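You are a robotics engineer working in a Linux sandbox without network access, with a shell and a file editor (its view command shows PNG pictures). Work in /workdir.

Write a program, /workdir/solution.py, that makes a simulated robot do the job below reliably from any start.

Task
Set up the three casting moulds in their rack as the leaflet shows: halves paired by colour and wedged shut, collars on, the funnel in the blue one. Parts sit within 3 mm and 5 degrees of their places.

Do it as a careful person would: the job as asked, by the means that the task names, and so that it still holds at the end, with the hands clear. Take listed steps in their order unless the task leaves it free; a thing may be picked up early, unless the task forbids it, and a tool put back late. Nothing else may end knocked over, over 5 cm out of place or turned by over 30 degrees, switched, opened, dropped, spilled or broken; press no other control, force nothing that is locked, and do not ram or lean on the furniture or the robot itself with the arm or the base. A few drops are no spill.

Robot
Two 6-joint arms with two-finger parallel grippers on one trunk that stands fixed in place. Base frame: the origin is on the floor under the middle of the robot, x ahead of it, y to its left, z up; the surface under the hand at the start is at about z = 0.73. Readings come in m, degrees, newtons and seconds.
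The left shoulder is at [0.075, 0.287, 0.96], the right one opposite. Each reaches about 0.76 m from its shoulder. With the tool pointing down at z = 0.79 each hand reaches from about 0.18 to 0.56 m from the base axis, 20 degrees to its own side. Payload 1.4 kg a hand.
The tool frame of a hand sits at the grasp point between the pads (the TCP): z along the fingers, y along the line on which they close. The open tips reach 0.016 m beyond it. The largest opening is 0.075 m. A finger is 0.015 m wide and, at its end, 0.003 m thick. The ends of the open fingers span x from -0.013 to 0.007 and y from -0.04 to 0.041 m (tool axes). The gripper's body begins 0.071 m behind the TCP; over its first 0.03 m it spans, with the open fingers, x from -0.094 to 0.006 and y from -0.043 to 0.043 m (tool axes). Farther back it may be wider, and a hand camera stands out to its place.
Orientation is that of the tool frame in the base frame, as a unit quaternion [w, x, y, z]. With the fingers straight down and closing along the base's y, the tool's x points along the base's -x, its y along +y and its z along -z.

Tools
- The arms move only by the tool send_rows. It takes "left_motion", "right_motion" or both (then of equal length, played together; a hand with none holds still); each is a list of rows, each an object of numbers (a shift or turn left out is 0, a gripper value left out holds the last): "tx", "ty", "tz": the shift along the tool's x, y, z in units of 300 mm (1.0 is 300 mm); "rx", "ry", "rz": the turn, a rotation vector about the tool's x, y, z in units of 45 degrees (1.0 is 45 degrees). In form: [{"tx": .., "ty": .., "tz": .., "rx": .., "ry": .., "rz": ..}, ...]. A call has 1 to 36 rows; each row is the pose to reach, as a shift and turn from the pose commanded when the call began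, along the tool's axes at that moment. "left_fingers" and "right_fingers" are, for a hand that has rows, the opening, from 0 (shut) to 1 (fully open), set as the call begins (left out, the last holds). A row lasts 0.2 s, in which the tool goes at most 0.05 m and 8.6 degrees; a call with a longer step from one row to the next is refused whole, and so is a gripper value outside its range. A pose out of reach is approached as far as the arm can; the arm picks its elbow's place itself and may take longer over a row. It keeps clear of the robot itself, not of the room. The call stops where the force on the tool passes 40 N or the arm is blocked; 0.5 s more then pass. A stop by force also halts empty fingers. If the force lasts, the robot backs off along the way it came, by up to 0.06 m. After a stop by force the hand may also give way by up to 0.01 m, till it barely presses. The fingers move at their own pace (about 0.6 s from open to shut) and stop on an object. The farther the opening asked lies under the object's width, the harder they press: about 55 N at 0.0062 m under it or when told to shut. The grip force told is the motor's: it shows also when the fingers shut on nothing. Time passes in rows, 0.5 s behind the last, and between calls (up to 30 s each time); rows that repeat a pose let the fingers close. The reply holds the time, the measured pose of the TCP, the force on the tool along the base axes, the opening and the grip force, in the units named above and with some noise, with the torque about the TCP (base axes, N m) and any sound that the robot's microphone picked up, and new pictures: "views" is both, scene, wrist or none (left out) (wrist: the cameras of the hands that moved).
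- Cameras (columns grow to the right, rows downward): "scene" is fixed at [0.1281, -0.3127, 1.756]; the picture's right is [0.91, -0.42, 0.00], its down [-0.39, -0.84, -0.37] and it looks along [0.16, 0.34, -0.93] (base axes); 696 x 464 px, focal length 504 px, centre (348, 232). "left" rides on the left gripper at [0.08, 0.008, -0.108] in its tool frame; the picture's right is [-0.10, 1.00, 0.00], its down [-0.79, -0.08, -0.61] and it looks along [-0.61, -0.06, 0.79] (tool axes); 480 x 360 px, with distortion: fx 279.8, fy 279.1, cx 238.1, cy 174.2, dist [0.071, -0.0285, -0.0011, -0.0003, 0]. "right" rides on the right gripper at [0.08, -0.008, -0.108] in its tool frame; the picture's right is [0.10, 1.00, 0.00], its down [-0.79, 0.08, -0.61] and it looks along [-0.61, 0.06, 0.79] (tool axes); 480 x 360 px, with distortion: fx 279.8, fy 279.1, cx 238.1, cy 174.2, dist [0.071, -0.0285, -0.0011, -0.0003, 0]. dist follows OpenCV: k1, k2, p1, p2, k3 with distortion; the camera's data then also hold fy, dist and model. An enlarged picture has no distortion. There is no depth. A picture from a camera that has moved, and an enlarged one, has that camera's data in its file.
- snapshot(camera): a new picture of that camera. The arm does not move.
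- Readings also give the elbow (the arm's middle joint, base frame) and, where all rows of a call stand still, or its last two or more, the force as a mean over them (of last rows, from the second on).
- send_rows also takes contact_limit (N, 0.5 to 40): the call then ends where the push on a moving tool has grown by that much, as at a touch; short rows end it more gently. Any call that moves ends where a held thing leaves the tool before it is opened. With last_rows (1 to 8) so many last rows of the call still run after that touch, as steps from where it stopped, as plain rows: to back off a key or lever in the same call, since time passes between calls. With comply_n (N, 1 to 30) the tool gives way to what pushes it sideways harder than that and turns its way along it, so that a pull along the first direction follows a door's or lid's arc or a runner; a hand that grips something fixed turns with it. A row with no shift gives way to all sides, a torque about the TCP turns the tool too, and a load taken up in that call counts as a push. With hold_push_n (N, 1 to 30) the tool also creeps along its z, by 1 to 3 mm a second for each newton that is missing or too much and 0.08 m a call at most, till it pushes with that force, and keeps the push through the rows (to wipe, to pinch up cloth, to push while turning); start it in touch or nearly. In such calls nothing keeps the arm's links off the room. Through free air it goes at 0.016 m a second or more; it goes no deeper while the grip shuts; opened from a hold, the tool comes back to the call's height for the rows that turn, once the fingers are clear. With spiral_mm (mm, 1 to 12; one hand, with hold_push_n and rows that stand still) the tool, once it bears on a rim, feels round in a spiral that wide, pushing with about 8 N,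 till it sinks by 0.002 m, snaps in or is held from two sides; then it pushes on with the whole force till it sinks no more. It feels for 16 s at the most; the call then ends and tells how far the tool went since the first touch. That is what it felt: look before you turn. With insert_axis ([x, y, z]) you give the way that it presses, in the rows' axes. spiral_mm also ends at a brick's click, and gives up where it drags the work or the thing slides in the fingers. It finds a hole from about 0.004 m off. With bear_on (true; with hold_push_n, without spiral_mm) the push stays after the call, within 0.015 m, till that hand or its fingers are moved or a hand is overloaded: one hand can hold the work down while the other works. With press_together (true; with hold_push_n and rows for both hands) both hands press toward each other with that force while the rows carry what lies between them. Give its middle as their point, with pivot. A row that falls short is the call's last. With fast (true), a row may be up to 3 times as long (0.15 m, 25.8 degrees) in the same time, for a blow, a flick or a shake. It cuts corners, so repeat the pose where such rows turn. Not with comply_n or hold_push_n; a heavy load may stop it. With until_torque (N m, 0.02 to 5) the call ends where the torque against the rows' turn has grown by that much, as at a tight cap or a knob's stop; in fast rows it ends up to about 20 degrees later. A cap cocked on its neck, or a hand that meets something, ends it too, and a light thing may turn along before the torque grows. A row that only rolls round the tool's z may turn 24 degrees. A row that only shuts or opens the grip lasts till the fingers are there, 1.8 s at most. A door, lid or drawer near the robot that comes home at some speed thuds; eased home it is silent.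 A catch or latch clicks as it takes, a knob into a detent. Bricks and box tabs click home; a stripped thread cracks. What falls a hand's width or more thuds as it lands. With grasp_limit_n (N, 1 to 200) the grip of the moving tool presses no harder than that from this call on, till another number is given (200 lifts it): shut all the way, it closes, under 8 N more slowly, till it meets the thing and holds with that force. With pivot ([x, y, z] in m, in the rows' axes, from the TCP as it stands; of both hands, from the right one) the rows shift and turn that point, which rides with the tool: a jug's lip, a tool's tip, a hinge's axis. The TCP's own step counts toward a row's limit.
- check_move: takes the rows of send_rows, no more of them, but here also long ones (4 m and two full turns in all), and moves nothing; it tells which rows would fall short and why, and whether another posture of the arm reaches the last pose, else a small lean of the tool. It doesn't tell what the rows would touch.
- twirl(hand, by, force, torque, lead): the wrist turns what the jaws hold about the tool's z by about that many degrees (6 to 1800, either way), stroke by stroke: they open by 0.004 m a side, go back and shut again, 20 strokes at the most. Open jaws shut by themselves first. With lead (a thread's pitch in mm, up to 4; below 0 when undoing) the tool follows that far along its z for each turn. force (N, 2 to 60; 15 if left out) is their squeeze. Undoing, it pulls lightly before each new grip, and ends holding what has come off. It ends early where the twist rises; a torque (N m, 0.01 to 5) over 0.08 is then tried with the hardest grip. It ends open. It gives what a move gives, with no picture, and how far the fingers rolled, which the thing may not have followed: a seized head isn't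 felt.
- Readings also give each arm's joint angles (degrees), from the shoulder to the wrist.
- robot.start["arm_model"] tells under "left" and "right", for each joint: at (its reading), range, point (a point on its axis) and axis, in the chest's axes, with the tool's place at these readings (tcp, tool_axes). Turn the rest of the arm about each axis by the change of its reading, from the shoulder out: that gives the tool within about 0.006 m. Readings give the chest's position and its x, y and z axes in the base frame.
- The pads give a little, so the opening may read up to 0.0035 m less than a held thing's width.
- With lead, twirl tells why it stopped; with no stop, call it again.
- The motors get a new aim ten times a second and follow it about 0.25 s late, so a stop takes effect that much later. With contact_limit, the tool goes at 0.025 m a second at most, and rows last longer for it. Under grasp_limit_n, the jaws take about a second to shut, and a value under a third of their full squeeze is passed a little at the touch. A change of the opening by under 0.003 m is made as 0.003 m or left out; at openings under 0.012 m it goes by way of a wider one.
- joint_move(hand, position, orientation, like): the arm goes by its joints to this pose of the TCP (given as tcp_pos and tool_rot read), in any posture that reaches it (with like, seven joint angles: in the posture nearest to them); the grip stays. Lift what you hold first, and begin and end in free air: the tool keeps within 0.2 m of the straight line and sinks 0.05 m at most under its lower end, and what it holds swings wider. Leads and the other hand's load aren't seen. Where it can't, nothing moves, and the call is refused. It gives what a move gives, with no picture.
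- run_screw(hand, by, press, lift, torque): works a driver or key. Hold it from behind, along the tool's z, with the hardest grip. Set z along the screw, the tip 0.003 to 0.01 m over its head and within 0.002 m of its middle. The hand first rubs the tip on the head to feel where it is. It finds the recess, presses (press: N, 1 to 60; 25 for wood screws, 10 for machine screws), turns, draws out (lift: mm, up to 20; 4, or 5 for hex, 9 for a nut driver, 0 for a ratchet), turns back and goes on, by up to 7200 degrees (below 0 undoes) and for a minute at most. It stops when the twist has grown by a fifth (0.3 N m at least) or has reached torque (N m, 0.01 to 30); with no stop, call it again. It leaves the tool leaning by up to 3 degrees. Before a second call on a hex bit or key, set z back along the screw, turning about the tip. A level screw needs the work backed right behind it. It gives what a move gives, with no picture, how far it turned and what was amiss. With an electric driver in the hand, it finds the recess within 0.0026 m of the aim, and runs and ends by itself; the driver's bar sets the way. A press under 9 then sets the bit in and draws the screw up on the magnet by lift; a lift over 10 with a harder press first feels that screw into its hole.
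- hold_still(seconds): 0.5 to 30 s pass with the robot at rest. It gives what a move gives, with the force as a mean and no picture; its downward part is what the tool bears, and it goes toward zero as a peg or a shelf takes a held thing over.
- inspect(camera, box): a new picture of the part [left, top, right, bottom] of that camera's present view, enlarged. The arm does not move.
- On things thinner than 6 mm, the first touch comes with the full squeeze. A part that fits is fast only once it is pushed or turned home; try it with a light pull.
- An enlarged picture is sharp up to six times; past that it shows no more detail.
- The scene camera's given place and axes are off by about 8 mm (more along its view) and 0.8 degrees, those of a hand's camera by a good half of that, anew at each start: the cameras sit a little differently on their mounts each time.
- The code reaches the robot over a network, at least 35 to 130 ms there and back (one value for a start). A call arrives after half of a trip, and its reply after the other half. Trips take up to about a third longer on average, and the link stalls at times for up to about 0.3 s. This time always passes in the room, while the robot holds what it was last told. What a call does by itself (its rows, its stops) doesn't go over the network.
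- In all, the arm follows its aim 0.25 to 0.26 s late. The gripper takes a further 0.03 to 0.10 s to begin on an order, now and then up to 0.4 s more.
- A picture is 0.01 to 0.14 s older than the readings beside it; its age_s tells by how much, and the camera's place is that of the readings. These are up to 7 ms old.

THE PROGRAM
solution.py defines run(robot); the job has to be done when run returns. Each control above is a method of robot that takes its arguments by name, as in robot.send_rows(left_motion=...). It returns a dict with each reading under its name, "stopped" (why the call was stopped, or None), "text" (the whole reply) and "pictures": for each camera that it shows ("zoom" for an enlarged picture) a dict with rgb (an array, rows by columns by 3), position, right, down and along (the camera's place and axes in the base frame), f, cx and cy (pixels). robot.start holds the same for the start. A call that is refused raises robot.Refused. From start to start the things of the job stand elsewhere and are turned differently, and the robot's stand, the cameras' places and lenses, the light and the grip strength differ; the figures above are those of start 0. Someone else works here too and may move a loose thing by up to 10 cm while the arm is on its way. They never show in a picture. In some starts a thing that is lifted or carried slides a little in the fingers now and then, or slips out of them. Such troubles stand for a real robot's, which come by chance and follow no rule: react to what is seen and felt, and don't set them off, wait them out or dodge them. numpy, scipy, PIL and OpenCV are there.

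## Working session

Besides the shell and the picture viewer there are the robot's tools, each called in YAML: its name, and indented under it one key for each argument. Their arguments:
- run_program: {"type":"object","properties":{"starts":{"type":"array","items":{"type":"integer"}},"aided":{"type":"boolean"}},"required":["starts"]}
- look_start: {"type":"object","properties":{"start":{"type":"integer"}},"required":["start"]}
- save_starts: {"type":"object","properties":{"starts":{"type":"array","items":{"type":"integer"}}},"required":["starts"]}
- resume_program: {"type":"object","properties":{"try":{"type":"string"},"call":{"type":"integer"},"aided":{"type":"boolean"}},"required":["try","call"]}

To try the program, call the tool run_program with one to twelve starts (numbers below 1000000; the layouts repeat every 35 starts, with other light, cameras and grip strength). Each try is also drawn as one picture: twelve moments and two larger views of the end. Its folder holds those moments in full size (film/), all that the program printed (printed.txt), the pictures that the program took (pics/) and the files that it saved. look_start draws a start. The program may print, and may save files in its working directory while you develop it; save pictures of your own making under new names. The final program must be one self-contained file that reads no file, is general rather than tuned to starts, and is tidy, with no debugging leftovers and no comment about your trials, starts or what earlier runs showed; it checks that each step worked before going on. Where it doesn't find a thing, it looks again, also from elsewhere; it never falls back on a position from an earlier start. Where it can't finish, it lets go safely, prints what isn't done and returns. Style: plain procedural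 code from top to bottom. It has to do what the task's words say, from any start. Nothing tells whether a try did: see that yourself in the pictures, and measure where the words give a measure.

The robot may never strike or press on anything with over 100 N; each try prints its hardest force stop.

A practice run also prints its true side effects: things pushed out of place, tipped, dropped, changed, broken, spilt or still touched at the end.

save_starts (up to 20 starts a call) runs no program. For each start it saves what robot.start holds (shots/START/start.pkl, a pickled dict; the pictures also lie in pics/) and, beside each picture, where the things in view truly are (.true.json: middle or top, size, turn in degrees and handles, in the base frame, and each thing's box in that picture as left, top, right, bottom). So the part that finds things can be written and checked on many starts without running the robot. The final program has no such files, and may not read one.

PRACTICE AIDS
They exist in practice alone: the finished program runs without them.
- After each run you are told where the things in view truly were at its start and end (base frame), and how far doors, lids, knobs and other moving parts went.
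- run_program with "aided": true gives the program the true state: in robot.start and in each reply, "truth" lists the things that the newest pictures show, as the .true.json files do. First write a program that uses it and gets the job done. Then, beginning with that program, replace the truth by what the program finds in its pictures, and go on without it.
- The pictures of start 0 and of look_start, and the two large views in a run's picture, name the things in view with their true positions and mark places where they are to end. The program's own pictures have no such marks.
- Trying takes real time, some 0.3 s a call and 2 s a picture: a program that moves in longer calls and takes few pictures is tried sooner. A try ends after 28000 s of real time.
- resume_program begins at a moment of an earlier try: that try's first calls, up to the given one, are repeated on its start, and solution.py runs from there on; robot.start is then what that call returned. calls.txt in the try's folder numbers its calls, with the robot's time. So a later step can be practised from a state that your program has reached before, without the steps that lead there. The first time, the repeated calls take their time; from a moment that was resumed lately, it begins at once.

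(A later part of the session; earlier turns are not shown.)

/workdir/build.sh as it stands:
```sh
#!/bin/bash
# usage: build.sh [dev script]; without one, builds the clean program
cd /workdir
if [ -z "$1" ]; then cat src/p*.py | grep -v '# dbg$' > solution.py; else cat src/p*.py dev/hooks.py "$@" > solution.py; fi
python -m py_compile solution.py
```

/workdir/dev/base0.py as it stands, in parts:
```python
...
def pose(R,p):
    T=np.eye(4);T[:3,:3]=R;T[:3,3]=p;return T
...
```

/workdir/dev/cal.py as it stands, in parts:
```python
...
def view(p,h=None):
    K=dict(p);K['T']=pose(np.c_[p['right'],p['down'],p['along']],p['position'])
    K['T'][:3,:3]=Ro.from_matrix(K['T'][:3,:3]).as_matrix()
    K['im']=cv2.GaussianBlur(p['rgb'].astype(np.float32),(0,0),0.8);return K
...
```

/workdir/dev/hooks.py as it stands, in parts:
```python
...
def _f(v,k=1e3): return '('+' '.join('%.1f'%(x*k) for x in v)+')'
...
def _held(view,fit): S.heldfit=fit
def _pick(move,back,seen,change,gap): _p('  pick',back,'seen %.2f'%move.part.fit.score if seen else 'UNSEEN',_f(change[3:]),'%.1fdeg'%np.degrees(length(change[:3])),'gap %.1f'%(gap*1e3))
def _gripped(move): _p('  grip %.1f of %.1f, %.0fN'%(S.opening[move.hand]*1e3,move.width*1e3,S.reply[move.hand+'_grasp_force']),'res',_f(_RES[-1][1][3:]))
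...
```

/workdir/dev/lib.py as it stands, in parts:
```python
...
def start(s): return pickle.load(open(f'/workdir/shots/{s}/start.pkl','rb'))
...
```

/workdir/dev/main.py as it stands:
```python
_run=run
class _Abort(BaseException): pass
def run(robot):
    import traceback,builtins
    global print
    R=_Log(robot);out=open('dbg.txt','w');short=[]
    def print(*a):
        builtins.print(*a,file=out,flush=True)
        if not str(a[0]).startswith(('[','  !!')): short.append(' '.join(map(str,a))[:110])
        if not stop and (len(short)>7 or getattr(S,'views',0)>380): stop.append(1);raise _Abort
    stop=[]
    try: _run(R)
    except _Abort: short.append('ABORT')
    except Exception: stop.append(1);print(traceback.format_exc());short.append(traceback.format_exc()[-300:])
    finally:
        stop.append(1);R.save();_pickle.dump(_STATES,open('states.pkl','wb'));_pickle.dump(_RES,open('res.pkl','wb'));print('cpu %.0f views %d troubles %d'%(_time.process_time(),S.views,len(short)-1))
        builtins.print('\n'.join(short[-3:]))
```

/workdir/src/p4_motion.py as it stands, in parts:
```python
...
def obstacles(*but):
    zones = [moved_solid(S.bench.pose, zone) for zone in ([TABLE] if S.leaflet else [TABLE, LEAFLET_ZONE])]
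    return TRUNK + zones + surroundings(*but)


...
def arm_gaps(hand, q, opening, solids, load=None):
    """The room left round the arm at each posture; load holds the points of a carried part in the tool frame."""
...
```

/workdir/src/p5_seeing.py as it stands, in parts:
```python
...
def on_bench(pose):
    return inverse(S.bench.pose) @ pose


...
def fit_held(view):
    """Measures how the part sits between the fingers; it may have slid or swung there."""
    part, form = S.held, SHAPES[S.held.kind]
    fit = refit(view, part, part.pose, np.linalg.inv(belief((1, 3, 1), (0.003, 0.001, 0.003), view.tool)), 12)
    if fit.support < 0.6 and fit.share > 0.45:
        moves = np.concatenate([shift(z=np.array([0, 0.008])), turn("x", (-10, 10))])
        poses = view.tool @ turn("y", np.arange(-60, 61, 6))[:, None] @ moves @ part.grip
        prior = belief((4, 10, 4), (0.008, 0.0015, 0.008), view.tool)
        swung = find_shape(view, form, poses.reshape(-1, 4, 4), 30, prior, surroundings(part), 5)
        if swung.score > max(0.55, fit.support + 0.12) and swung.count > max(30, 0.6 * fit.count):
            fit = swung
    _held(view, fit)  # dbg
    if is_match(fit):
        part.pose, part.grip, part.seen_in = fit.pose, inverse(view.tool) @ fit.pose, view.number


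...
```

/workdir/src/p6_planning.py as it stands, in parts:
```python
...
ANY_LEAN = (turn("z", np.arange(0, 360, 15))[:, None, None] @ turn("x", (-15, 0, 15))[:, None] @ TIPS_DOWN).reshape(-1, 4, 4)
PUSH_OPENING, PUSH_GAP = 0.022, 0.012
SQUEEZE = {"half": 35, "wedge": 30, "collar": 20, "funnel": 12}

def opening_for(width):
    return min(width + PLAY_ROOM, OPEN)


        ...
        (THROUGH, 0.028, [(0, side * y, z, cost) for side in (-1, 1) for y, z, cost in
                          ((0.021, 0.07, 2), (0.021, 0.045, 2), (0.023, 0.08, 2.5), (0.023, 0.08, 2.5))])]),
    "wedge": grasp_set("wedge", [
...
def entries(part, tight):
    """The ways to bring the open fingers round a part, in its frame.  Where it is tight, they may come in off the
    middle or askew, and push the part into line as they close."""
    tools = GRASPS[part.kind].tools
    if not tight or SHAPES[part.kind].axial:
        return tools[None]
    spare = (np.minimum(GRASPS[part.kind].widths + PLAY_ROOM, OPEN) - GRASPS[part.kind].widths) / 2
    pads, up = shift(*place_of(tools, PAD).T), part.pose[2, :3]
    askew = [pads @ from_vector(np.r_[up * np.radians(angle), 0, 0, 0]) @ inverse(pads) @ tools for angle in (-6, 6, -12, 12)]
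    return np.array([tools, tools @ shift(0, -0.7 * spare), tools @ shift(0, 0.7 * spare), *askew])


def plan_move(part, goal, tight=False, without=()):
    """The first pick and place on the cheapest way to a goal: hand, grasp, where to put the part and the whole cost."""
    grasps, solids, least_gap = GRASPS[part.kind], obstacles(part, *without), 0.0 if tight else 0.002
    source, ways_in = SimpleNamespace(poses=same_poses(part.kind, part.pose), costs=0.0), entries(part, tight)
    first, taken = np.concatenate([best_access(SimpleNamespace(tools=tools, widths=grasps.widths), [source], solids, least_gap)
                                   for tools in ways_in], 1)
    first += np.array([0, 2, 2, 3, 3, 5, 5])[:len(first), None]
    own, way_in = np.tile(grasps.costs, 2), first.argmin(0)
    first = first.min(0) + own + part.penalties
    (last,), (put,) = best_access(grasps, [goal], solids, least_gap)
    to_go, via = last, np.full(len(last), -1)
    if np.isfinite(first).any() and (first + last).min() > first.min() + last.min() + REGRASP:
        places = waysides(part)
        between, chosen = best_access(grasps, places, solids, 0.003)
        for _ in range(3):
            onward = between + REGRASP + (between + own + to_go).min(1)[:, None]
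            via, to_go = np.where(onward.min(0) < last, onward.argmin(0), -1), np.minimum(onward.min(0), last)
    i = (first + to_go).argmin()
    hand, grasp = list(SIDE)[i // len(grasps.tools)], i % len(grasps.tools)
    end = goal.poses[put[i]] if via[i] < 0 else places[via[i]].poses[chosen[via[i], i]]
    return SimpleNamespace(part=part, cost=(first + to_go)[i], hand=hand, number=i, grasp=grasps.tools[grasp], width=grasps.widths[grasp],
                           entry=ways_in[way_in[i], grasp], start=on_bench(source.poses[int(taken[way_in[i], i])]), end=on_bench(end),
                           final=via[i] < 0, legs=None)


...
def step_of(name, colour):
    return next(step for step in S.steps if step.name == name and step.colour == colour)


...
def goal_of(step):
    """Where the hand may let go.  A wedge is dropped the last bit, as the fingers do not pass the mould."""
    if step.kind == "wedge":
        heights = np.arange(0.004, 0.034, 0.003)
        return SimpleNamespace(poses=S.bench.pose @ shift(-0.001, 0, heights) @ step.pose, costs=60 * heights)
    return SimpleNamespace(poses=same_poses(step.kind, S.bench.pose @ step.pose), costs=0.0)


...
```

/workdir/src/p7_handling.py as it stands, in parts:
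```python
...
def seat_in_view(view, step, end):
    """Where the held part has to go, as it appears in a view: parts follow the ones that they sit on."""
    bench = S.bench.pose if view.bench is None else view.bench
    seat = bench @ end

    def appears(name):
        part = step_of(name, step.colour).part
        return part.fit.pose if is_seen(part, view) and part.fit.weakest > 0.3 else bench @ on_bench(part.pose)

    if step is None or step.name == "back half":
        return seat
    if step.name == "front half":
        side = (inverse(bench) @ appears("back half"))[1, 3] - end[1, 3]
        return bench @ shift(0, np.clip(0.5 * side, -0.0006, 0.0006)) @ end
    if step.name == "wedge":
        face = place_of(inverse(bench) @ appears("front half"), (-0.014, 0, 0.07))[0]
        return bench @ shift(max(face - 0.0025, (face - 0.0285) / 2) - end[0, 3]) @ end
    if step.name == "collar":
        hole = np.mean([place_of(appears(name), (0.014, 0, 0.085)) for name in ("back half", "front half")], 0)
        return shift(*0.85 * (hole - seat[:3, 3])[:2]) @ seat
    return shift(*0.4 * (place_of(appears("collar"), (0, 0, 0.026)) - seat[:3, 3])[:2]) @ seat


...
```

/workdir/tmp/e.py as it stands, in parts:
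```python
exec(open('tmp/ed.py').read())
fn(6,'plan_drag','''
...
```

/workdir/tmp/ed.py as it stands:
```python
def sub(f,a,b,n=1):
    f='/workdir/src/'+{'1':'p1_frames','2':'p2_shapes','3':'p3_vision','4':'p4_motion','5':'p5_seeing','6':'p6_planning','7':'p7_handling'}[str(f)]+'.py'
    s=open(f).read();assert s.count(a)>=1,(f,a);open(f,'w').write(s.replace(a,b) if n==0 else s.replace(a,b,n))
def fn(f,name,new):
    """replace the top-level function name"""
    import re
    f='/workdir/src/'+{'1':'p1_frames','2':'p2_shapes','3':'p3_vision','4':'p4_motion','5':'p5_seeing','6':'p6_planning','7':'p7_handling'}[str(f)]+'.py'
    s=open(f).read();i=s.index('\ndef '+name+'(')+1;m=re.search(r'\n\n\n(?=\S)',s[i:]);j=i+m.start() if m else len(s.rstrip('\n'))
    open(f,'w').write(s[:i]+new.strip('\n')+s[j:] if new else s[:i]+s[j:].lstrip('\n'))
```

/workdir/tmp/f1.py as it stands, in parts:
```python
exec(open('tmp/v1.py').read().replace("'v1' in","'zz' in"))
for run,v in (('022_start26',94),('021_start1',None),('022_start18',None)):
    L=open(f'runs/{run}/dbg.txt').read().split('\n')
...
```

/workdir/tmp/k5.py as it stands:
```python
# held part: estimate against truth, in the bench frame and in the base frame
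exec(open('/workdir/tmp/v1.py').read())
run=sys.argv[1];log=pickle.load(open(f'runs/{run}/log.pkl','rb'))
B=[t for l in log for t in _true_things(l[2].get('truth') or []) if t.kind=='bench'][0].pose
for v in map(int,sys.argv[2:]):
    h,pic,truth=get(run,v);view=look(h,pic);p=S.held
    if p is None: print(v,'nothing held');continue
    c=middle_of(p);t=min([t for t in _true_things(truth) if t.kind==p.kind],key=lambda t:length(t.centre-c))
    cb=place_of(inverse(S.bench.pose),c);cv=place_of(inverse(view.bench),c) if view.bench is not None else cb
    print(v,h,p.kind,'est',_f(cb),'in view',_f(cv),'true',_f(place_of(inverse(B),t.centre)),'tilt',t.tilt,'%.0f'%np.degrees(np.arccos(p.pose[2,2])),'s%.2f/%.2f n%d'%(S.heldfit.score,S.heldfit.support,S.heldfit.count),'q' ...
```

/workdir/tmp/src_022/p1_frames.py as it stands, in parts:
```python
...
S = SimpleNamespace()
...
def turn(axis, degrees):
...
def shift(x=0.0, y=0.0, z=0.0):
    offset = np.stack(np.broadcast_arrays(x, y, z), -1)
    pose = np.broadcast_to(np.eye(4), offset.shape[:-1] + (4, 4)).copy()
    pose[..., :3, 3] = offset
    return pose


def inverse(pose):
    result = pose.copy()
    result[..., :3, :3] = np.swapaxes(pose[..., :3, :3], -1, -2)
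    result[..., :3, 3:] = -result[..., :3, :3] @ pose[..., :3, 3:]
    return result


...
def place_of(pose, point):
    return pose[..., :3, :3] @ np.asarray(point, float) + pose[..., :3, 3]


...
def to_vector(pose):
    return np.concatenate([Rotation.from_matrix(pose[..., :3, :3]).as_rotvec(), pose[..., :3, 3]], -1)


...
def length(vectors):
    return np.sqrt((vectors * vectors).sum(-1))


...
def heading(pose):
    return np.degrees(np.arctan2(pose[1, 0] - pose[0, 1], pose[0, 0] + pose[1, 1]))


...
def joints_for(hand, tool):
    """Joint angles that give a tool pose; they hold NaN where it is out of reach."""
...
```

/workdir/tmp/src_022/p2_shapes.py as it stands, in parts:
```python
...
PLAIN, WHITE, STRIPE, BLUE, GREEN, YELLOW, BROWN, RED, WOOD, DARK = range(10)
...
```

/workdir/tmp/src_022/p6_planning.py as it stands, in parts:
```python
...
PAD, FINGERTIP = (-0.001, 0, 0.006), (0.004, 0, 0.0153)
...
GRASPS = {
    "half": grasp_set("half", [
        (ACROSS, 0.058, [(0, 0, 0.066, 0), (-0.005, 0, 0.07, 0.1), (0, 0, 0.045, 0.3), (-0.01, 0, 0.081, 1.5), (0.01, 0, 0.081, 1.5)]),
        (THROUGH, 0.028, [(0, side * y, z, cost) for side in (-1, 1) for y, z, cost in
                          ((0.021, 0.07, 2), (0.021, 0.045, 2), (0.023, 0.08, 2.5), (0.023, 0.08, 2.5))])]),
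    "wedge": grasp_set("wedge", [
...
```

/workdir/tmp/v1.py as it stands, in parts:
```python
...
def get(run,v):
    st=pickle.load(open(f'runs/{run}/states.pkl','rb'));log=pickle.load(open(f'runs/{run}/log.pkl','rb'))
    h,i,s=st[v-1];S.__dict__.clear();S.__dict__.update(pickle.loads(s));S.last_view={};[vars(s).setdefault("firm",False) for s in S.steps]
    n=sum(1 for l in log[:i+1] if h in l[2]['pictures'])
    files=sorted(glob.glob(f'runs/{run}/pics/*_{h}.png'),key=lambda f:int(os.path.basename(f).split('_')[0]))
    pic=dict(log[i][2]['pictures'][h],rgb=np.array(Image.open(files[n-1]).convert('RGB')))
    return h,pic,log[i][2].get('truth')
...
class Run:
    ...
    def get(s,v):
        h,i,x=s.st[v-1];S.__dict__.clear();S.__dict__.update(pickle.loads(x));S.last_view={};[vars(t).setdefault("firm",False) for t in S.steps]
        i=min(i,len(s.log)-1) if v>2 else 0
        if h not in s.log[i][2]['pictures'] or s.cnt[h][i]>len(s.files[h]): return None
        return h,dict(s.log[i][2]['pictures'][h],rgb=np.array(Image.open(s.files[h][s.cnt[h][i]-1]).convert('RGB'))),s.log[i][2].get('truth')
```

```bash
cd /workdir && cat > tmp/f2.py <<'EOF'
exec(open('tmp/v1.py').read().replace("'v1' in","'zz' in"))
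R=Run('022_start26');R.get(95)
for p in S.parts: p.penalties=np.zeros(2*len(GRASPS[p.kind].tools))
step=step_of('front half',GREEN);part=[p for p in S.parts if p.kind=='half' and length(on_bench(p.pose)[:2,3]-(.087,.31))<.02][0]
print(part.pose.round(3),heading(part.pose))
P=part.pose.copy();rs=np.random.RandomState(1)
for k in range(8):
    part.pose=shift(*rs.randn(2)*.003*(k>0))@P@turn('z',rs.randn()*(k>0))
    m=plan_move(part,goal_of(step),True)
    q=joints_for(m.hand,S.bench.pose@m.start@m.entry)
    print('%.1f'%m.cost,m.width,q.round(0),_f(place_of(m.grasp,PAD)) if 0 else place_of(m.grasp,PAD).round(3),'askew %.0f'%np.degrees(length(to_vector(inverse(m.grasp)@m.entry)[:3])),'gap %.1f'%(1e3*arm_gaps('left',q,opening_for(m.width),obstacles(part))))
EOF
python tmp/f2.py; cat > tmp/e1.py <<'EOF'
exec(open('tmp/ed.py').read())
sub(6,'for angle in (-6, 6, -12, 12)]','for angle in (-6, 6, -12, 12, -18, 18)]')
sub(6,'np.array([0, 2, 2, 3, 3, 5, 5])','np.array([0, 2, 2, 3, 3, 5, 5, 7, 7])')
EOF
python tmp/e1.py;  python tmp/f2.py
```

```text
[[ 0.571 -0.821 -0.001  0.817]
 [ 0.821  0.571 -0.003  0.17 ]
 [ 0.004  0.001  1.     0.737]
 [ 0.     0.     0.     1.   ]] 55.174215209876856
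16.1 0.028 [ 6. 86. 27. -4. 74. -6.] [0.    0.023 0.08 ] askew 12 gap 7.5
16.0 0.028 [ 5. 86. 28. -5. 71. -7.] [0.    0.023 0.08 ] askew 12 gap 7.5
inf 0.058 [ 20.  nan  nan  nan 124. -72.] [0.    0.    0.066] askew 0 gap 30.0
16.2 0.028 [ 5. 88. 24. -3. 71. -7.] [0.    0.023 0.08 ] askew 12 gap 7.5
15.9 0.028 [ 6. 85. 30. -6. 75. -5.] [0.    0.023 0.08 ] askew 12 gap 7.5
15.9 0.028 [ 5. 84. 31. -6. 73. -6.] [0.    0.023 0.08 ] askew 12 gap 7.5
16.2 0.028 [ 5. 88. 24. -3. 72. -6.] [0.    0.023 0.08 ] askew 12 gap 7.5
inf 0.058 [ 19.  nan  nan  nan 124. -72.] [0.    0.    0.066] askew 0 gap 30.0
[[ 0.571 -0.821 -0.001  0.817]
 [ 0.821  0.571 -0.003  0.17 ]
 [ 0.004  0.001  1.     0.737]
 [ 0.     0.     0.     1.   ]] 55.174215209876856
16.1 0.028 [ 6. 86. 27. -4. 74. -6.] [0.    0.023 0.08 ] askew 12 gap 7.5
16.0 0.028 [ 5. 86. 28. -5. 71. -7.] [0.    0.023 0.08 ] askew 12 gap 7.5
inf 0.058 [ 20.  nan  nan  nan 124. -72.] [0.    0.    0.066] askew 0 gap 30.0
16.2 0.028 [ 5. 88. 24. -3. 71. -7.] [0.    0.023 0.08 ] askew 12 gap 7.5
15.9 0.028 [ 6. 85. 30. -6. 75. -5.] [0.    0.023 0.08 ] askew 12 gap 7.5
15.9 0.028 [ 5. 84. 31. -6. 73. -6.] [0.    0.023 0.08 ] askew 12 gap 7.5
16.2 0.028 [ 5. 88. 24. -3. 72. -6.] [0.    0.023 0.08 ] askew 12 gap 7.5
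18.0 0.028 [ 7. 86. 29. -6. 81. -3.] [0.    0.023 0.08 ] askew 18 gap 7.5
```

```bash
cd /workdir && cat > tmp/e1.py <<'EOF'
exec(open('tmp/ed.py').read())
sub(6,'for angle in (-6, 6, -12, 12, -18, 18)]','for angle in ASKEW]')
sub(6,'np.array([0, 2, 2, 3, 3, 5, 5, 7, 7])','np.r_[0, 2, 2, 1 + abs(ASKEW) / 3]')
sub(6,'PUSH_OPENING, PUSH_GAP = 0.022, 0.012','PUSH_OPENING, PUSH_GAP = 0.022, 0.012\nASKEW = np.array([-6, 6, -12, 12, -18, 18, -24, 24])')
sub(6,'((0.021, 0.07, 2), (0.021, 0.045, 2), (0.023, 0.08, 2.5), (0.023, 0.08, 2.5))','((0.021, 0.07, 2), (0.021, 0.045, 2), (0.023, 0.08, 2.5), (0.023, 0.08, 2.5), (0.027, 0.08, 8), (0.027, 0.08, 8))')
EOF
python tmp/e1.py; sed -i 's/range(8)/range(14)/' tmp/f2.py; python tmp/f2.py; python tmp/v1.py 022_start25 44 45 46; python tmp/k5.py 022_start25 43 44 45 46; grep -n -B8 -A4 'slipped\|met some' runs/022_start25/dbg.txt | head -40
```

```text
[[ 0.571 -0.821 -0.001  0.817]
 [ 0.821  0.571 -0.003  0.17 ]
 [ 0.004  0.001  1.     0.737]
 [ 0.     0.     0.     1.   ]] 55.174215209876856
16.1 0.028 [ 6. 86. 27. -4. 74. -6.] [0.    0.023 0.08 ] askew 12 gap 7.5
16.0 0.028 [ 5. 86. 28. -5. 71. -7.] [0.    0.023 0.08 ] askew 12 gap 7.5
20.5 0.028 [ 9. 86. 27. -5. 88. -1.] [0.    0.023 0.08 ] askew 24 gap 7.5
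16.2 0.028 [ 5. 88. 24. -3. 71. -7.] [0.    0.023 0.08 ] askew 12 gap 7.5
15.9 0.028 [ 6. 85. 30. -6. 75. -5.] [0.    0.023 0.08 ] askew 12 gap 7.5
15.9 0.028 [ 5. 84. 31. -6. 73. -6.] [0.    0.023 0.08 ] askew 12 gap 7.5
16.2 0.028 [ 5. 88. 24. -3. 72. -6.] [0.    0.023 0.08 ] askew 12 gap 7.5
18.0 0.028 [ 7. 86. 29. -6. 81. -3.] [0.    0.023 0.08 ] askew 18 gap 7.5
18.0 0.028 [ 7. 86. 28. -6. 81. -3.] [0.    0.023 0.08 ] askew 18 gap 7.5
15.9 0.028 [ 6. 84. 32. -7. 74. -5.] [0.    0.023 0.08 ] askew 12 gap 7.5
16.0 0.028 [ 6. 85. 29. -5. 73. -6.] [0.    0.023 0.08 ] askew 12 gap 7.5
15.9 0.028 [ 6. 84. 31. -6. 74. -6.] [0.    0.023 0.08 ] askew 12 gap 7.5
14.1 0.028 [ 5. 87. 26. -3. 69. -8.] [0.    0.023 0.08 ] askew 6 gap 7.4
18.0 0.028 [ 7. 86. 29. -6. 80. -4.] [0.    0.023 0.08 ] askew 18 gap 7.5
43 nothing held
44 left half est (63.0 322.2 137.6) in view (63.7 321.6 140.0) true (63.0 321.0 115.0) tilt 2 1 s0.22/0.28 n146 q [ -26.   29.   84.   75.   61. -105.] off [-3.2  0.4  1.   1.1 -3.1 -2.8] bz (-2.2 11.0 -3.5)
45 left half est (-17.0 101.4 160.6) in view (-18.0 101.1 161.8) true (-16.0 101.0 137.0) tilt 1 1 s0.25/0.30 n147 q [ 25.  -9. 125.  37. 103.  25.] off [-3.2  0.4  1.   1.1 -3.1 -2.8] bz (-2.2 11.0 -3.5)
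46 left half est (-14.3 100.2 112.9) in view (-14.8 101.2 113.4) true (-12.0 101.0 112.0) tilt 4 5 s0.77/0.77 n139 q [ 25.  -6. 130.  30. 104.  24.] off [-3.2  0.4  1.   1.1 -3.1 -2.8] bz (-2.2 11.0 -3.5)
30-[110 v40]   lowered 0.1deg (3.0 -0.4 -2.8) res (0.4 0.3 1.5) F [1.1, 2.4, 0.0] held 0.72
31-[111 v40]   pushed res (0.5 -0.7 1.8) F [-0.4, 0.9, -0.5]
32-[112 v40]   pushed res (0.1 -0.1 3.8) F [-1.2, 0.7, -0.4]
33-[117 v41]   CHECK back half y (-0.7 -0.8 0.2) (-0.3 -0.3 -0.0) e0.28 u0.39 s0.82 n131 TRUE (-1.0 -1.0 -0.5) 0
34-[117 v41] front half blue left final cost 1.7 from (65.3 324.5 -0.5) w58 tilt 30>30
35-[120 v42]   pick 0.035 seen 0.76 (-3.7 0.1 -1.8) 0.4deg gap 30.0
36-[122 v43]   pick 0.0 seen 0.78 (-3.2 -0.3 -1.1) 0.3deg gap 30.0
37-[125 v43]   grip 58.0 of 58.0, 34N res (-0.2 0.0 -1.5)
38:front half of the blue mould: the left hand met something on its way
39-  !! 136 stopped in row 11 (left hand): the held thing left the tool; the commanded pose is now the measured one ['stopped in row 11 (left hand): the held thing left the tool; the commanded pose is now the measured one']
40-the left arm stopped short (stopped in row 11 (left hand): the held thing left the tool; the commanded pose is now the measured one)
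41-[137 v46]   CHECK back half b (-0.7 1.1 0.8) (0.1 -0.1 -1.2) e0.35 u0.83 UNSEEN m0 TRUE (-1.0 1.0 -0.5) 0
42-[140 v47]   CHECK back half b (-0.6 1.1 0.7) (0.2 -0.1 -1.5) e0.38 u0.51 s0.64 n120 TRUE (-1.0 1.0 -0.5) 0
```

View /workdir/tmp/a.png

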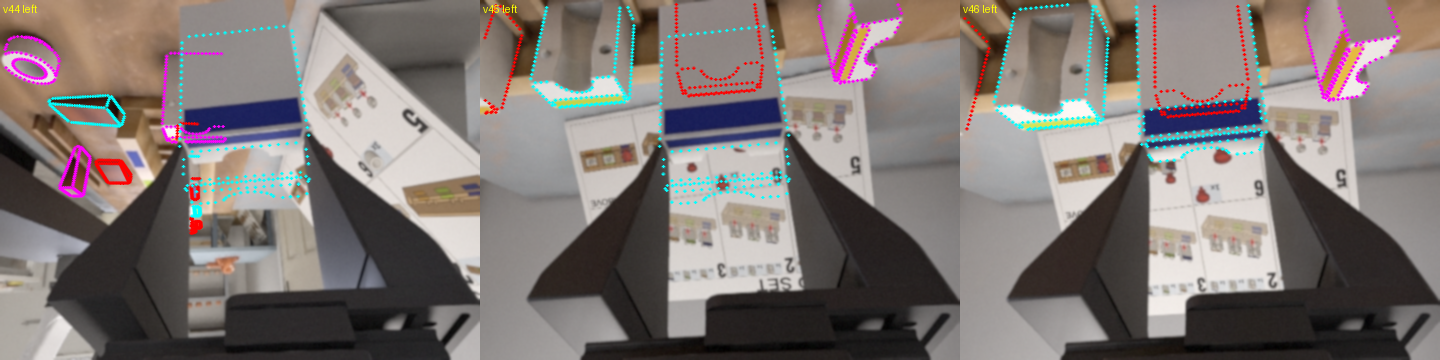

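```bash
cd /workdir && cat > tmp/e1.py <<'EOF'
exec(open('tmp/ed.py').read())
sub(5,'''        moves = np.concatenate([shift(z=np.array([0, 0.008])), turn("x", (-10, 10))])
''','''        slides = np.outer(-view.tool[2, :3] * (1, 0, 1), (0.014, 0.028))
        moves = np.concatenate([shift(z=np.array([0, 0.008])), turn("x", (-10, 10)), shift(*slides)])
''')
EOF
python tmp/e1.py; python tmp/k5.py 022_start25 44 45 46; sed -n '/^def slide_shape/,/^def fit_shape/p;/^def find_shape/,$p' src/p3_vision.py; grep -h 'held 0\.[0-4]' runs/02[12]*/dbg.txt | wc -l;  grep -h 'held 0\.' runs/02[12]*/dbg.txt | wc -l
```

```text
44 left half est (61.6 322.2 114.3) in view (62.5 321.5 116.6) true (63.0 321.0 115.0) tilt 2 2 s0.72/0.72 n143 q [ -26.   29.   84.   75.   61. -105.] off [-3.2  0.4  1.   1.1 -3.1 -2.8] bz (-2.2 11.0 -3.5)
45 left half est (-17.8 100.5 137.2) in view (-18.6 100.4 138.4) true (-16.0 101.0 137.0) tilt 1 2 s0.71/0.71 n141 q [ 25.  -9. 125.  37. 103.  25.] off [-3.2  0.4  1.   1.1 -3.1 -2.8] bz (-2.2 11.0 -3.5)
46 left half est (-14.2 100.2 112.9) in view (-14.7 101.2 113.4) true (-12.0 101.0 112.0) tilt 4 5 s0.77/0.77 n139 q [ 25.  -6. 130.  30. 104.  24.] off [-3.2  0.4  1.   1.1 -3.1 -2.8] bz (-2.2 11.0 -3.5)
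def slide_shape(view, form, poses, reach, blockers=(), stride=3, least_share=0.2):
    """Slides each pose over the picture by up to reach pixels; gives merits and poses, the best first."""
    features = feature_maps(view)
    _, rows, columns = features.shape
    steps = np.arange(-(min(reach, 57) // stride), min(reach, 57) // stride + 1) * stride
    slides = np.stack(np.meshgrid(steps, steps), -1).reshape(-1, 2).astype(int)
    blockers, found = in_the_way(view, view.blockers + list(blockers), form, poses[0]), []
    for pose in poses:
        seen = edges_in_view(view, form, pose, blockers)
        if len(seen.points) < 15 or seen.share < least_share:
            continue
        some = np.linspace(0, len(seen.points) - 1, min(len(seen.points), len(form.edges) // 6 + 20)).astype(int)
        pixels, normals = seen.pixels[some], seen.normals[some]
        direction = np.rint(np.arctan2(normals[:, 1], normals[:, 0]) * 8 / np.pi).astype(int) % 8
        layers = np.r_[10 + direction, seen.colours[some].T.ravel()]
        signs = seen.signs[some].T.ravel()
        weights = np.r_[np.ones(len(some)), 0.5 * signs] / (len(some) + 0.5 * signs[signs > 0].sum() + 6)
        spots = np.rint(np.r_[pixels, pixels + 2.5 * normals, pixels - 2.5 * normals]).astype(int) + 64
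        index = (layers * rows + spots[:, 1]) * columns + spots[:, 0]
        merits = weights @ features.ravel()[index[:, None] + slides @ (1, columns)]
        depth = project(view, seen.points)[1].mean()
        move = view.camera[:3, :2] @ (slides[merits.argmax()] / view.focal * depth)
        found.append((merits.max(), shift(*move) @ pose))
    return sorted(found, key=lambda item: -item[0])


def blobs(mask, smallest):
    """Middle and area of each patch of a mask, the largest first."""
    count, _, stats, middles = cv2.connectedComponentsWithStats(mask.astype(np.uint8))
    return sorted([(middles[i], stats[i, 4]) for i in range(1, count) if stats[i, 4] >= smallest], key=lambda item: -item[1])


def outline_mask(view, solids, grow):
    mask = np.zeros(view.size[::-1], np.uint8)
    for body in solids:
        pixels, depth = project(view, body.corners)
        if (depth > 0.01).sum() > 2:
            cv2.fillConvexPoly(mask, cv2.convexHull(np.clip(pixels[depth > 0.01], -3000, 3000).astype(np.int32)), 1)
    return cv2.dilate(mask, np.ones((2 * grow + 1, 2 * grow + 1))) > 0


def find_shape(view, form, poses, reach, prior, blockers=(), tries=3, expected=None):
def find_shape(view, form, poses, reach, prior, blockers=(), tries=3, expected=None):
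    """The best fit that comes of sliding these poses over the picture."""
    """The best fit that comes of sliding these poses over the picture."""
    starts = slide_shape(view, form, poses, reach, blockers)[:tries]
    starts = slide_shape(view, form, poses, reach, blockers)[:tries]
    fits = [fit_shape(view, form, pose, prior, blockers, expected=expected) for _, pose in starts]
    fits = [fit_shape(view, form, pose, prior, blockers, expected=expected) for _, pose in starts]
    return max(fits, key=evidence, default=NO_FIT)
    return max(fits, key=evidence, default=NO_FIT)
18
869
```

```bash
cd /workdir && grep 'held 0\.[0-4]' runs/02[12]*/dbg.txt | cut -c1-130
```

```text
runs/021_start16/dbg.txt:[270 v89]   lowered 0.6deg (-1.5 1.7 2.3) res (1.5 -0.6 0.6) F [-0.1, 0.3, 1.7] held 0.45
runs/021_start16/dbg.txt:[272 v90]   lowered 0.5deg (-1.6 -0.8 2.7) res (1.4 0.4 -0.3) F [2.6, -1.1, -1.1] held 0.48
runs/021_start8/dbg.txt:[353 v115]   lowered 0.4deg (-0.8 1.4 2.8) res (-0.2 0.2 -0.2) F [1.1, -0.5, 1.0] held 0.45
runs/021_start8/dbg.txt:[359 v118]   lowered 1.1deg (-1.0 1.1 3.8) res (0.7 -1.1 -0.0) F [3.3, -0.9, -0.6] held 0.45
runs/022_start10/dbg.txt:[238 v86]   lowered 1.5deg (-1.3 -1.5 -1.2) res (0.7 0.3 4.1) F [-3.0, -1.5, 4.1] held 0.35
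runs/022_start10/dbg.txt:[419 v147]   lined 1.4deg (0.1 0.9 -1.2) res (-0.3 -1.4 -0.3) held 0.46 n73 bench
runs/022_start10/dbg.txt:[422 v148]   lowered 1.3deg (-1.0 2.5 -0.1) res (1.9 -1.2 0.9) F [1.0, -0.6, 0.9] held 0.47
runs/022_start17/dbg.txt:[107 v39]   lined 0.2deg (1.0 -0.7 1.0) res (-1.4 -0.1 -0.0) held 0.42 n123 bench
runs/022_start17/dbg.txt:[109 v40]   lined 0.2deg (0.8 -0.2 0.4) res (-0.6 -0.3 -1.1) held 0.43 n123 bench
runs/022_start17/dbg.txt:[111 v41]   lowered 0.1deg (4.4 -0.7 -2.4) res (-0.5 0.4 0.7) F [-1.0, 0.2, -0.4] held 0.36
runs/022_start18/dbg.txt:[247 v95]   lined 0.4deg (-1.7 -0.6 -2.0) res (1.2 -0.7 1.7) held 0.49 n125 bench
runs/022_start18/dbg.txt:[250 v96]   lowered 0.6deg (1.4 -0.2 -2.5) res (-0.1 -0.4 0.6) F [0.8, 0.2, 1.8] held 0.43
runs/022_start25/dbg.txt:[362 v119]   lined 0.6deg (-1.6 0.4 -0.7) res (0.3 -0.7 -0.5) held 0.40 n89 bench
runs/022_start25/dbg.txt:[364 v120]   lined 0.8deg (-0.0 0.4 0.5) res (0.6 0.2 -0.3) held 0.43 n89 bench
runs/022_start25/dbg.txt:[367 v121]   lowered 1.8deg (0.9 1.2 -3.5) res (0.1 -0.4 2.2) F [0.0, 0.2, 2.6] held 0.41
runs/022_start25/dbg.txt:[369 v122]   lowered 2.4deg (0.9 0.4 -3.0) res (-0.5 -0.2 0.0) F [-1.6, 0.9, -0.9] held 0.41
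runs/022_start28/dbg.txt:[173 v59]   lowered 1.4deg (-2.1 1.0 -2.8) res (1.2 0.0 5.2) F [0.3, -0.1, 2.8] held 0.48
runs/022_start6/dbg.txt:[351 v113]   lowered 0.4deg (-0.1 1.5 -1.8) res (-0.8 -0.7 5.5) F [-0.7, -1.4, 5.7] held 0.00
```

```bash
cd /workdir && ./build.sh dev/main.py && rm -rf tmp/src_026 && cp -r src tmp/src_026
```

```text
(no output)
```

run_program:
  starts: [52,61,36,51,38,40,54,42]
  aided: true

```text
start 52: the program ran to its end; ended at 915 s after 612 calls; force stops 0; side effects: none; picture: runs/026_start52/film.png
truly, at the start (base frame, m): blue-striped mould half middle [0.471, 0.275, 0.784], turned 126.0 degrees; blue-striped mould half middle [0.339, -0.096, 0.784], turned 0.0 degrees; wooden wedge middle [0.206, 0.255, 0.777], turned -90.0 degrees; pouring collar middle [0.353, 0.567, 0.755], turned -148.0 degrees; green-striped mould half middle [0.427, 0.453, 0.784], turned -100.0 degrees; green-striped mould half middle [0.467, 0.091, 0.784], turned -73.0 degrees; wooden wedge middle [0.248, 0.236, 0.746], turned -1.0 degrees; pouring collar middle [0.276, 0.431, 0.755], turned -42.0 degrees; yellow-striped mould half middle [0.258, 0.303, 0.784], turned -174.0 degrees; yellow-striped mould half middle [0.388, -0.164, 0.784], turned -164.0 degrees; wooden wedge middle [0.206, 0.105, 0.777], turned -90.0 degrees; pouring collar middle [0.341, -0.019, 0.755], turned 11.0 degrees; slip funnel middle [0.29, -0.208, 0.772], turned 174.0 degrees; casting rack middle [0.369, 0.18, 0.777], turned -90.0 degrees; casting mould board middle [0.325, 0.18, 0.748], turned -90.0 degrees; casting mould leaflet middle [0.643, 0.088, 0.863], turned -90.0 degrees
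truly, at the end (base frame, m): blue-striped mould half middle [0.388, 0.281, 0.804], turned -90.0 degrees; blue-striped mould half middle [0.363, 0.28, 0.804], turned 90.0 degrees; wooden wedge middle [0.338, 0.18, 0.801], turned -90.0 degrees; pouring collar middle [0.375, 0.181, 0.852], turned -16.0 degrees; green-striped mould half middle [0.363, 0.18, 0.804], turned 90.0 degrees; green-striped mould half middle [0.388, 0.181, 0.804], turned -90.0 degrees; wooden wedge middle [0.338, 0.08, 0.8], turned -90.0 degrees; pouring collar middle [0.376, 0.281, 0.852], turned 99.0 degrees; yellow-striped mould half middle [0.363, 0.081, 0.804], turned 90.0 degrees; yellow-striped mould half middle [0.388, 0.08, 0.804], turned -90.0 degrees; wooden wedge middle [0.338, 0.282, 0.8], turned -90.0 degrees; pouring collar middle [0.375, 0.081, 0.852], turned -176.0 degrees; slip funnel middle [0.376, 0.281, 0.875], turned -114.0 degrees
All three moulds are set up.
cpu 121 views 179 troubles 0

start 61: the program ran to its end; ended at 1461 s after 944 calls; force stops 0; side effects: none; picture: runs/026_start61/film.png
truly, at the start (base frame, m): blue-striped mould half middle [0.678, 0.034, 0.784], turned -132.0 degrees; blue-striped mould half middle [0.319, -0.292, 0.784], turned -36.0 degrees; wooden wedge middle [0.467, 0.176, 0.777], turned -135.0 degrees; pouring collar middle [0.709, 0.302, 0.755], turned 95.0 degrees; green-striped mould half middle [0.81, 0.167, 0.784], turned 145.0 degrees; green-striped mould half middle [0.365, -0.139, 0.784], turned 45.0 degrees; wooden wedge middle [0.438, 0.097, 0.761], turned -135.0 degrees; pouring collar middle [0.571, 0.196, 0.755], turned -106.0 degrees; yellow-striped mould half middle [0.784, 0.289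, 0.784], turned -149.0 degrees; yellow-striped mould half middle [0.387, -0.208, 0.784], turned -99.0 degrees; wooden wedge middle [0.361, 0.07, 0.777], turned -135.0 degrees; pouring collar middle [0.23, -0.144, 0.755], turned -80.0 degrees; slip funnel middle [0.229, -0.245, 0.772], turned 131.0 degrees; casting rack middle [0.53, 0.008, 0.777], turned -135.0 degrees; casting mould board middle [0.499, 0.039, 0.748], turned -135.0 degrees; casting mould leaflet middle [0.723, -0.177, 0.863], turned -140.0 degrees
truly, at the end (base frame, m): blue-striped mould half middle [0.614, 0.065, 0.804], turned -135.0 degrees; blue-striped mould half middle [0.597, 0.082, 0.804], turned 45.0 degrees; wooden wedge middle [0.509, 0.029, 0.801], turned -135.0 degrees; pouring collar middle [0.463, -0.068, 0.852], turned -27.0 degrees; green-striped mould half middle [0.526, 0.011, 0.804], turned 45.0 degrees; green-striped mould half middle [0.543, -0.007, 0.804], turned -135.0 degrees; wooden wedge middle [0.438, -0.042, 0.8], turned -135.0 degrees; pouring collar middle [0.605, 0.074, 0.852], turned -49.0 degrees; yellow-striped mould half middle [0.455, -0.059, 0.804], turned 45.0 degrees; yellow-striped mould half middle [0.472, -0.077, 0.804], turned -135.0 degrees; wooden wedge middle [0.579, 0.1, 0.801], turned -135.0 degrees; pouring collar middle [0.534, 0.002, 0.852], turned -43.0 degrees; slip funnel middle [0.604, 0.074, 0.875], turned -139.0 degrees
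collar of the yellow mould: the collar does not go into its seat
All three moulds are set up.
cpu 193 views 307 troubles 5

start 36: the program ran to its end; ended at 1052 s after 670 calls; force stops 0; side effects: none; picture: runs/026_start36/film.png
truly, at the start (base frame, m): blue-striped mould half middle [0.736, 0.14, 0.784], turned -45.0 degrees; blue-striped mould half middle [0.339, -0.277, 0.784], turned 116.0 degrees; wooden wedge middle [0.397, 0.105, 0.777], turned -135.0 degrees; pouring collar middle [0.684, 0.211, 0.755], turned 154.0 degrees; green-striped mould half middle [0.482, 0.133, 0.784], turned -84.0 degrees; green-striped mould half middle [0.223, -0.299, 0.784], turned -107.0 degrees; wooden wedge middle [0.344, 0.052, 0.777], turned -135.0 degrees; pouring collar middle [0.564, 0.232, 0.755], turned -64.0 degrees; yellow-striped mould half middle [0.655, 0.15, 0.784], turned 120.0 degrees; yellow-striped mould half middle [0.284, -0.365, 0.784], turned 17.0 degrees; wooden wedge middle [0.291, -0.001, 0.777], turned -135.0 degrees; pouring collar middle [0.281, -0.088, 0.755], turned -115.0 degrees; slip funnel middle [0.242, -0.214, 0.76], turned 115.0 degrees; casting rack middle [0.459, -0.063, 0.777], turned -135.0 degrees; casting mould board middle [0.428, -0.032, 0.748], turned -135.0 degrees; casting mould leaflet middle [0.595, -0.318, 0.863], turned -138.0 degrees
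truly, at the end (base frame, m): blue-striped mould half middle [0.525, 0.012, 0.804], turned 45.0 degrees; blue-striped mould half middle [0.543, -0.006, 0.804], turned -135.0 degrees; wooden wedge middle [0.367, -0.112, 0.8], turned -135.0 degrees; pouring collar middle [0.394, -0.138, 0.852], turned -53.0 degrees; green-striped mould half middle [0.473, -0.076, 0.804], turned -135.0 degrees; green-striped mould half middle [0.456, -0.058, 0.804], turned 45.0 degrees; wooden wedge middle [0.509, 0.031, 0.8], turned -135.0 degrees; pouring collar middle [0.534, 0.003, 0.852], turned -47.0 degrees; yellow-striped mould half middle [0.385, -0.129, 0.804], turned 45.0 degrees; yellow-striped mould half middle [0.403, -0.146, 0.804], turned -135.0 degrees; wooden wedge middle [0.437, -0.041, 0.801], turned -135.0 degrees; pouring collar middle [0.464, -0.067, 0.852], turned 39.0 degrees; slip funnel middle [0.534, 0.004, 0.875], turned -52.0 degrees
All three moulds are set up.
cpu 160 views 206 troubles 0

start 51: the program ran to its end; ended at 477 s after 276 calls; force stops 0; side effects: none; picture: runs/026_start51/film.png
truly, at the start (base frame, m): blue-striped mould half middle [0.356, 0.574, 0.784], turned -94.0 degrees; blue-striped mould half middle [0.355, -0.176, 0.784], turned -14.0 degrees; wooden wedge middle [0.224, 0.326, 0.746], turned 98.0 degrees; pouring collar middle [0.297, 0.511, 0.755], turned 105.0 degrees; green-striped mould half middle [0.265, 0.582, 0.784], turned -89.0 degrees; green-striped mould half middle [0.247, -0.109, 0.784], turned 113.0 degrees; wooden wedge middle [0.206, 0.18, 0.777], turned -90.0 degrees; pouring collar middle [0.298, 0.402, 0.755], turned 86.0 degrees; yellow-striped mould half middle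 [0.41, 0.449, 0.784], turned 112.0 degrees; yellow-striped mould half middle [0.472, 0.224, 0.784], turned -63.0 degrees; wooden wedge middle [0.206, 0.105, 0.777], turned -90.0 degrees; pouring collar middle [0.267, 0.038, 0.755], turned 114.0 degrees; slip funnel middle [0.25, -0.185, 0.773], turned -90.0 degrees; casting rack middle [0.369, 0.18, 0.777], turned -90.0 degrees; casting mould board middle [0.325, 0.18, 0.748], turned -90.0 degrees; casting mould leaflet middle [0.632, 0.27, 0.863], turned -89.0 degrees
truly, at the end (base frame, m): blue-striped mould half middle [0.388, 0.28, 0.804], turned -90.0 degrees; blue-striped mould half middle [0.363, 0.28, 0.804], turned 90.0 degrees; wooden wedge middle [0.224, 0.326, 0.746], turned 98.0 degrees; pouring collar middle [0.297, 0.511, 0.755], turned 105.0 degrees; green-striped mould half middle [0.363, 0.18, 0.804], turned 90.0 degrees; wooden wedge middle [0.206, 0.18, 0.777], turned -90.0 degrees; pouring collar middle [0.289, 0.399, 0.755], turned 91.0 degrees; yellow-striped mould half middle [0.352, 0.427, 0.757], turned 111.0 degrees; yellow-striped mould half middle [0.387, 0.08, 0.804], turned -90.0 degrees; wooden wedge middle [0.206, 0.105, 0.777], turned -90.0 degrees; pouring collar middle [0.267, 0.038, 0.755], turned 114.0 degrees; slip funnel middle [0.25, -0.185, 0.773], turned -90.0 degrees; casting rack middle [0.369, 0.18, 0.777], turned -90.0 degrees; casting mould board middle [0.325, 0.18, 0.748], turned -90.0 degrees; casting mould leaflet middle [0.632, 0.27, 0.863], turned -89.0 degrees
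the left arm cannot follow a straight line here
ABORT
cpu 113 views 90 troubles 8

start 38: the program ran to its end; ended at 915 s after 612 calls; force stops 0; side effects: none; picture: runs/026_start38/film.png
truly, at the start (base frame, m): blue-striped mould half middle [0.293, 0.582, 0.784], turned 133.0 degrees; blue-striped mould half middle [0.249, 0.02, 0.784], turned 135.0 degrees; wooden wedge middle [0.206, 0.255, 0.777], turned -90.0 degrees; pouring collar middle [0.265, 0.514, 0.755], turned 170.0 degrees; green-striped mould half middle [0.364, 0.464, 0.784], turned 65.0 degrees; green-striped mould half middle [0.468, 0.062, 0.784], turned -171.0 degrees; wooden wedge middle [0.206, 0.18, 0.777], turned -90.0 degrees; pouring collar middle [0.266, 0.376, 0.755], turned 75.0 degrees; yellow-striped mould half middle [0.267, 0.139, 0.784], turned 83.0 degrees; yellow-striped mould half middle [0.36, -0.201, 0.784], turned 18.0 degrees; wooden wedge middle [0.206, 0.105, 0.777], turned -90.0 degrees; pouring collar middle [0.334, -0.052, 0.755], turned -131.0 degrees; slip funnel middle [0.296, -0.13, 0.772], turned 87.0 degrees; casting rack middle [0.369, 0.18, 0.777], turned -90.0 degrees; casting mould board middle [0.325, 0.18, 0.748], turned -90.0 degrees; casting mould leaflet middle [0.642, 0.082, 0.863], turned -90.0 degrees
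truly, at the end (base frame, m): blue-striped mould half middle [0.363, 0.279, 0.804], turned 90.0 degrees; blue-striped mould half middle [0.388, 0.28, 0.804], turned -90.0 degrees; wooden wedge middle [0.338, 0.08, 0.8], turned -90.0 degrees; pouring collar middle [0.375, 0.181, 0.852], turned -174.0 degrees; green-striped mould half middle [0.363, 0.181, 0.804], turned 90.0 degrees; green-striped mould half middle [0.388, 0.181, 0.804], turned -90.0 degrees; wooden wedge middle [0.338, 0.281, 0.801], turned -90.0 degrees; pouring collar middle [0.376, 0.28, 0.852], turned 100.0 degrees; yellow-striped mould half middle [0.363, 0.081, 0.804], turned 90.0 degrees; yellow-striped mould half middle [0.388, 0.08, 0.804], turned -90.0 degrees; wooden wedge middle [0.338, 0.18, 0.8], turned -90.0 degrees; pouring collar middle [0.376, 0.08, 0.852], turned 84.0 degrees; slip funnel middle [0.375, 0.28, 0.875], turned 150.0 degrees
collar of the yellow mould: the fingers did not close on the collar as planned
All three moulds are set up.
cpu 120 views 190 troubles 2

start 40: the program ran to its end; ended at 767 s after 491 calls; force stops 0; side effects: none; picture: runs/026_start40/film.png
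truly, at the start (base frame, m): blue-striped mould half middle [0.451, 0.359, 0.784], turned 20.0 degrees; blue-striped mould half middle [0.439, -0.141, 0.784], turned 30.0 degrees; wooden wedge middle [0.206, 0.155, 0.777], turned -90.0 degrees; pouring collar middle [0.243, 0.381, 0.755], turned 140.0 degrees; green-striped mould half middle [0.258, 0.115, 0.784], turned 180.0 degrees; green-striped mould half middle [0.473, -0.036, 0.784], turned 68.0 degrees; wooden wedge middle [0.206, 0.08, 0.777], turned -90.0 degrees; pouring collar middle [0.304, 0.311, 0.755], turned -124.0 degrees; yellow-striped mould half middle [0.468, 0.114, 0.784], turned -69.0 degrees; yellow-striped mould half middle [0.458, -0.254, 0.784], turned 163.0 degrees; wooden wedge middle [0.206, 0.005, 0.777], turned -90.0 degrees; pouring collar middle [0.344, -0.137, 0.755], turned -84.0 degrees; slip funnel middle [0.287, -0.293, 0.772], turned 169.0 degrees; casting rack middle [0.369, 0.08, 0.777], turned -90.0 degrees; casting mould board middle [0.325, 0.08, 0.748], turned -90.0 degrees; casting mould leaflet middle [0.642, 0.078, 0.863], turned -82.0 degrees
truly, at the end (base frame, m): blue-striped mould half middle [0.388, 0.179, 0.804], turned -90.0 degrees; blue-striped mould half middle [0.363, 0.18, 0.804], turned 90.0 degrees; wooden wedge middle [0.338, -0.021, 0.799], turned -90.0 degrees; pouring collar middle [0.376, -0.02, 0.852], turned 113.0 degrees; green-striped mould half middle [0.388, 0.081, 0.804], turned -90.0 degrees; green-striped mould half middle [0.363, 0.081, 0.804], turned 90.0 degrees; wooden wedge middle [0.338, 0.181, 0.801], turned -90.0 degrees; pouring collar middle [0.376, 0.179, 0.852], turned -108.0 degrees; yellow-striped mould half middle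 [0.388, -0.019, 0.804], turned -90.0 degrees; yellow-striped mould half middle [0.363, -0.02, 0.804], turned 90.0 degrees; wooden wedge middle [0.338, 0.081, 0.801], turned -90.0 degrees; pouring collar middle [0.376, 0.081, 0.852], turned 137.0 degrees; slip funnel middle [0.377, 0.179, 0.875], turned -117.0 degrees
All three moulds are set up.
cpu 113 views 150 troubles 0

start 54: the program ran to its end; ended at 644 s after 442 calls; force stops 0; side effects: none; picture: runs/026_start54/film.png
truly, at the start (base frame, m): blue-striped mould half middle [0.567, 0.489, 0.784], turned -159.0 degrees; blue-striped mould half middle [0.506, -0.032, 0.784], turned 82.0 degrees; wooden wedge middle [0.306, 0.355, 0.777], turned -90.0 degrees; pouring collar middle [0.373, 0.608, 0.755], turned -169.0 degrees; green-striped mould half middle [0.459, 0.51, 0.784], turned 24.0 degrees; green-striped mould half middle [0.367, 0.285, 0.784], turned 87.0 degrees; wooden wedge middle [0.306, 0.28, 0.777], turned -90.0 degrees; pouring collar middle [0.373, 0.42, 0.755], turned 100.0 degrees; yellow-striped mould half middle [0.347, 0.486, 0.784], turned 30.0 degrees; yellow-striped mould half middle [0.367, 0.173, 0.784], turned 41.0 degrees; wooden wedge middle [0.306, 0.205, 0.777], turned -90.0 degrees; pouring collar middle [0.398, 0.08, 0.755], turned -102.0 degrees; slip funnel middle [0.419, -0.105, 0.772], turned -149.0 degrees; casting rack middle [0.469, 0.28, 0.777], turned -90.0 degrees; casting mould board middle [0.425, 0.28, 0.748], turned -90.0 degrees
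truly, at the end (base frame, m): blue-striped mould half middle [0.488, 0.38, 0.804], turned -90.0 degrees; blue-striped mould half middle [0.463, 0.38, 0.804], turned 90.0 degrees; wooden wedge middle [0.438, 0.181, 0.8], turned -90.0 degrees; pouring collar middle [0.476, 0.379, 0.852], turned 173.0 degrees; green-striped mould half middle [0.488, 0.28, 0.804], turned -90.0 degrees; green-striped mould half middle [0.463, 0.28, 0.804], turned 90.0 degrees; wooden wedge middle [0.438, 0.28, 0.8], turned -90.0 degrees; pouring collar middle [0.475, 0.181, 0.852], turned 58.0 degrees; yellow-striped mould half middle [0.488, 0.181, 0.804], turned -90.0 degrees; yellow-striped mould half middle [0.463, 0.181, 0.804], turned 90.0 degrees; wooden wedge middle [0.438, 0.381, 0.801], turned -90.0 degrees; pouring collar middle [0.476, 0.28, 0.852], turned 113.0 degrees; slip funnel middle [0.475, 0.379, 0.875], turned -103.0 degrees; casting mould board middle [0.425, 0.28, 0.748], turned -90.0 degrees
All three moulds are set up.
cpu 86 views 129 troubles 0

start 42: the program ran to its end; ended at 788 s after 517 calls; force stops 0; side effects: none; picture: runs/026_start42/film.png
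truly, at the start (base frame, m): blue-striped mould half middle [0.402, 0.392, 0.784], turned 81.0 degrees; blue-striped mould half middle [0.457, -0.176, 0.784], turned 80.0 degrees; wooden wedge middle [0.206, 0.205, 0.777], turned -90.0 degrees; pouring collar middle [0.257, 0.471, 0.755], turned 84.0 degrees; green-striped mould half middle [0.382, 0.519, 0.784], turned -41.0 degrees; green-striped mould half middle [0.342, -0.144, 0.784], turned 135.0 degrees; wooden wedge middle [0.206, 0.13, 0.777], turned -90.0 degrees; pouring collar middle [0.243, 0.306, 0.755], turned -142.0 degrees; yellow-striped mould half middle [0.354, 0.35, 0.784], turned -90.0 degrees; yellow-striped mould half middle [0.436, -0.09, 0.784], turned 90.0 degrees; wooden wedge middle [0.206, 0.055, 0.777], turned -90.0 degrees; pouring collar middle [0.288, -0.076, 0.755], turned -179.0 degrees; slip funnel middle [0.351, -0.25, 0.772], turned -158.0 degrees; casting rack middle [0.369, 0.13, 0.777], turned -90.0 degrees; casting mould board middle [0.325, 0.13, 0.748], turned -90.0 degrees; casting mould leaflet middle [0.647, 0.105, 0.863], turned -90.0 degrees
truly, at the end (base frame, m): blue-striped mould half middle [0.363, 0.23, 0.804], turned 90.0 degrees; blue-striped mould half middle [0.388, 0.23, 0.804], turned -90.0 degrees; wooden wedge middle [0.338, 0.131, 0.8], turned -90.0 degrees; pouring collar middle [0.375, 0.03, 0.852], turned -164.0 degrees; green-striped mould half middle [0.388, 0.13, 0.804], turned -90.0 degrees; green-striped mould half middle [0.363, 0.129, 0.804], turned 90.0 degrees; wooden wedge middle [0.338, 0.03, 0.8], turned -90.0 degrees; pouring collar middle [0.375, 0.13, 0.852], turned 0.0 degrees; yellow-striped mould half middle [0.388, 0.031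, 0.804], turned -90.0 degrees; yellow-striped mould half middle [0.363, 0.031, 0.804], turned 90.0 degrees; wooden wedge middle [0.338, 0.23, 0.801], turned -90.0 degrees; pouring collar middle [0.376, 0.23, 0.852], turned -164.0 degrees; slip funnel middle [0.376, 0.23, 0.875], turned -99.0 degrees
All three moulds are set up.
cpu 124 views 154 troubles 0
```

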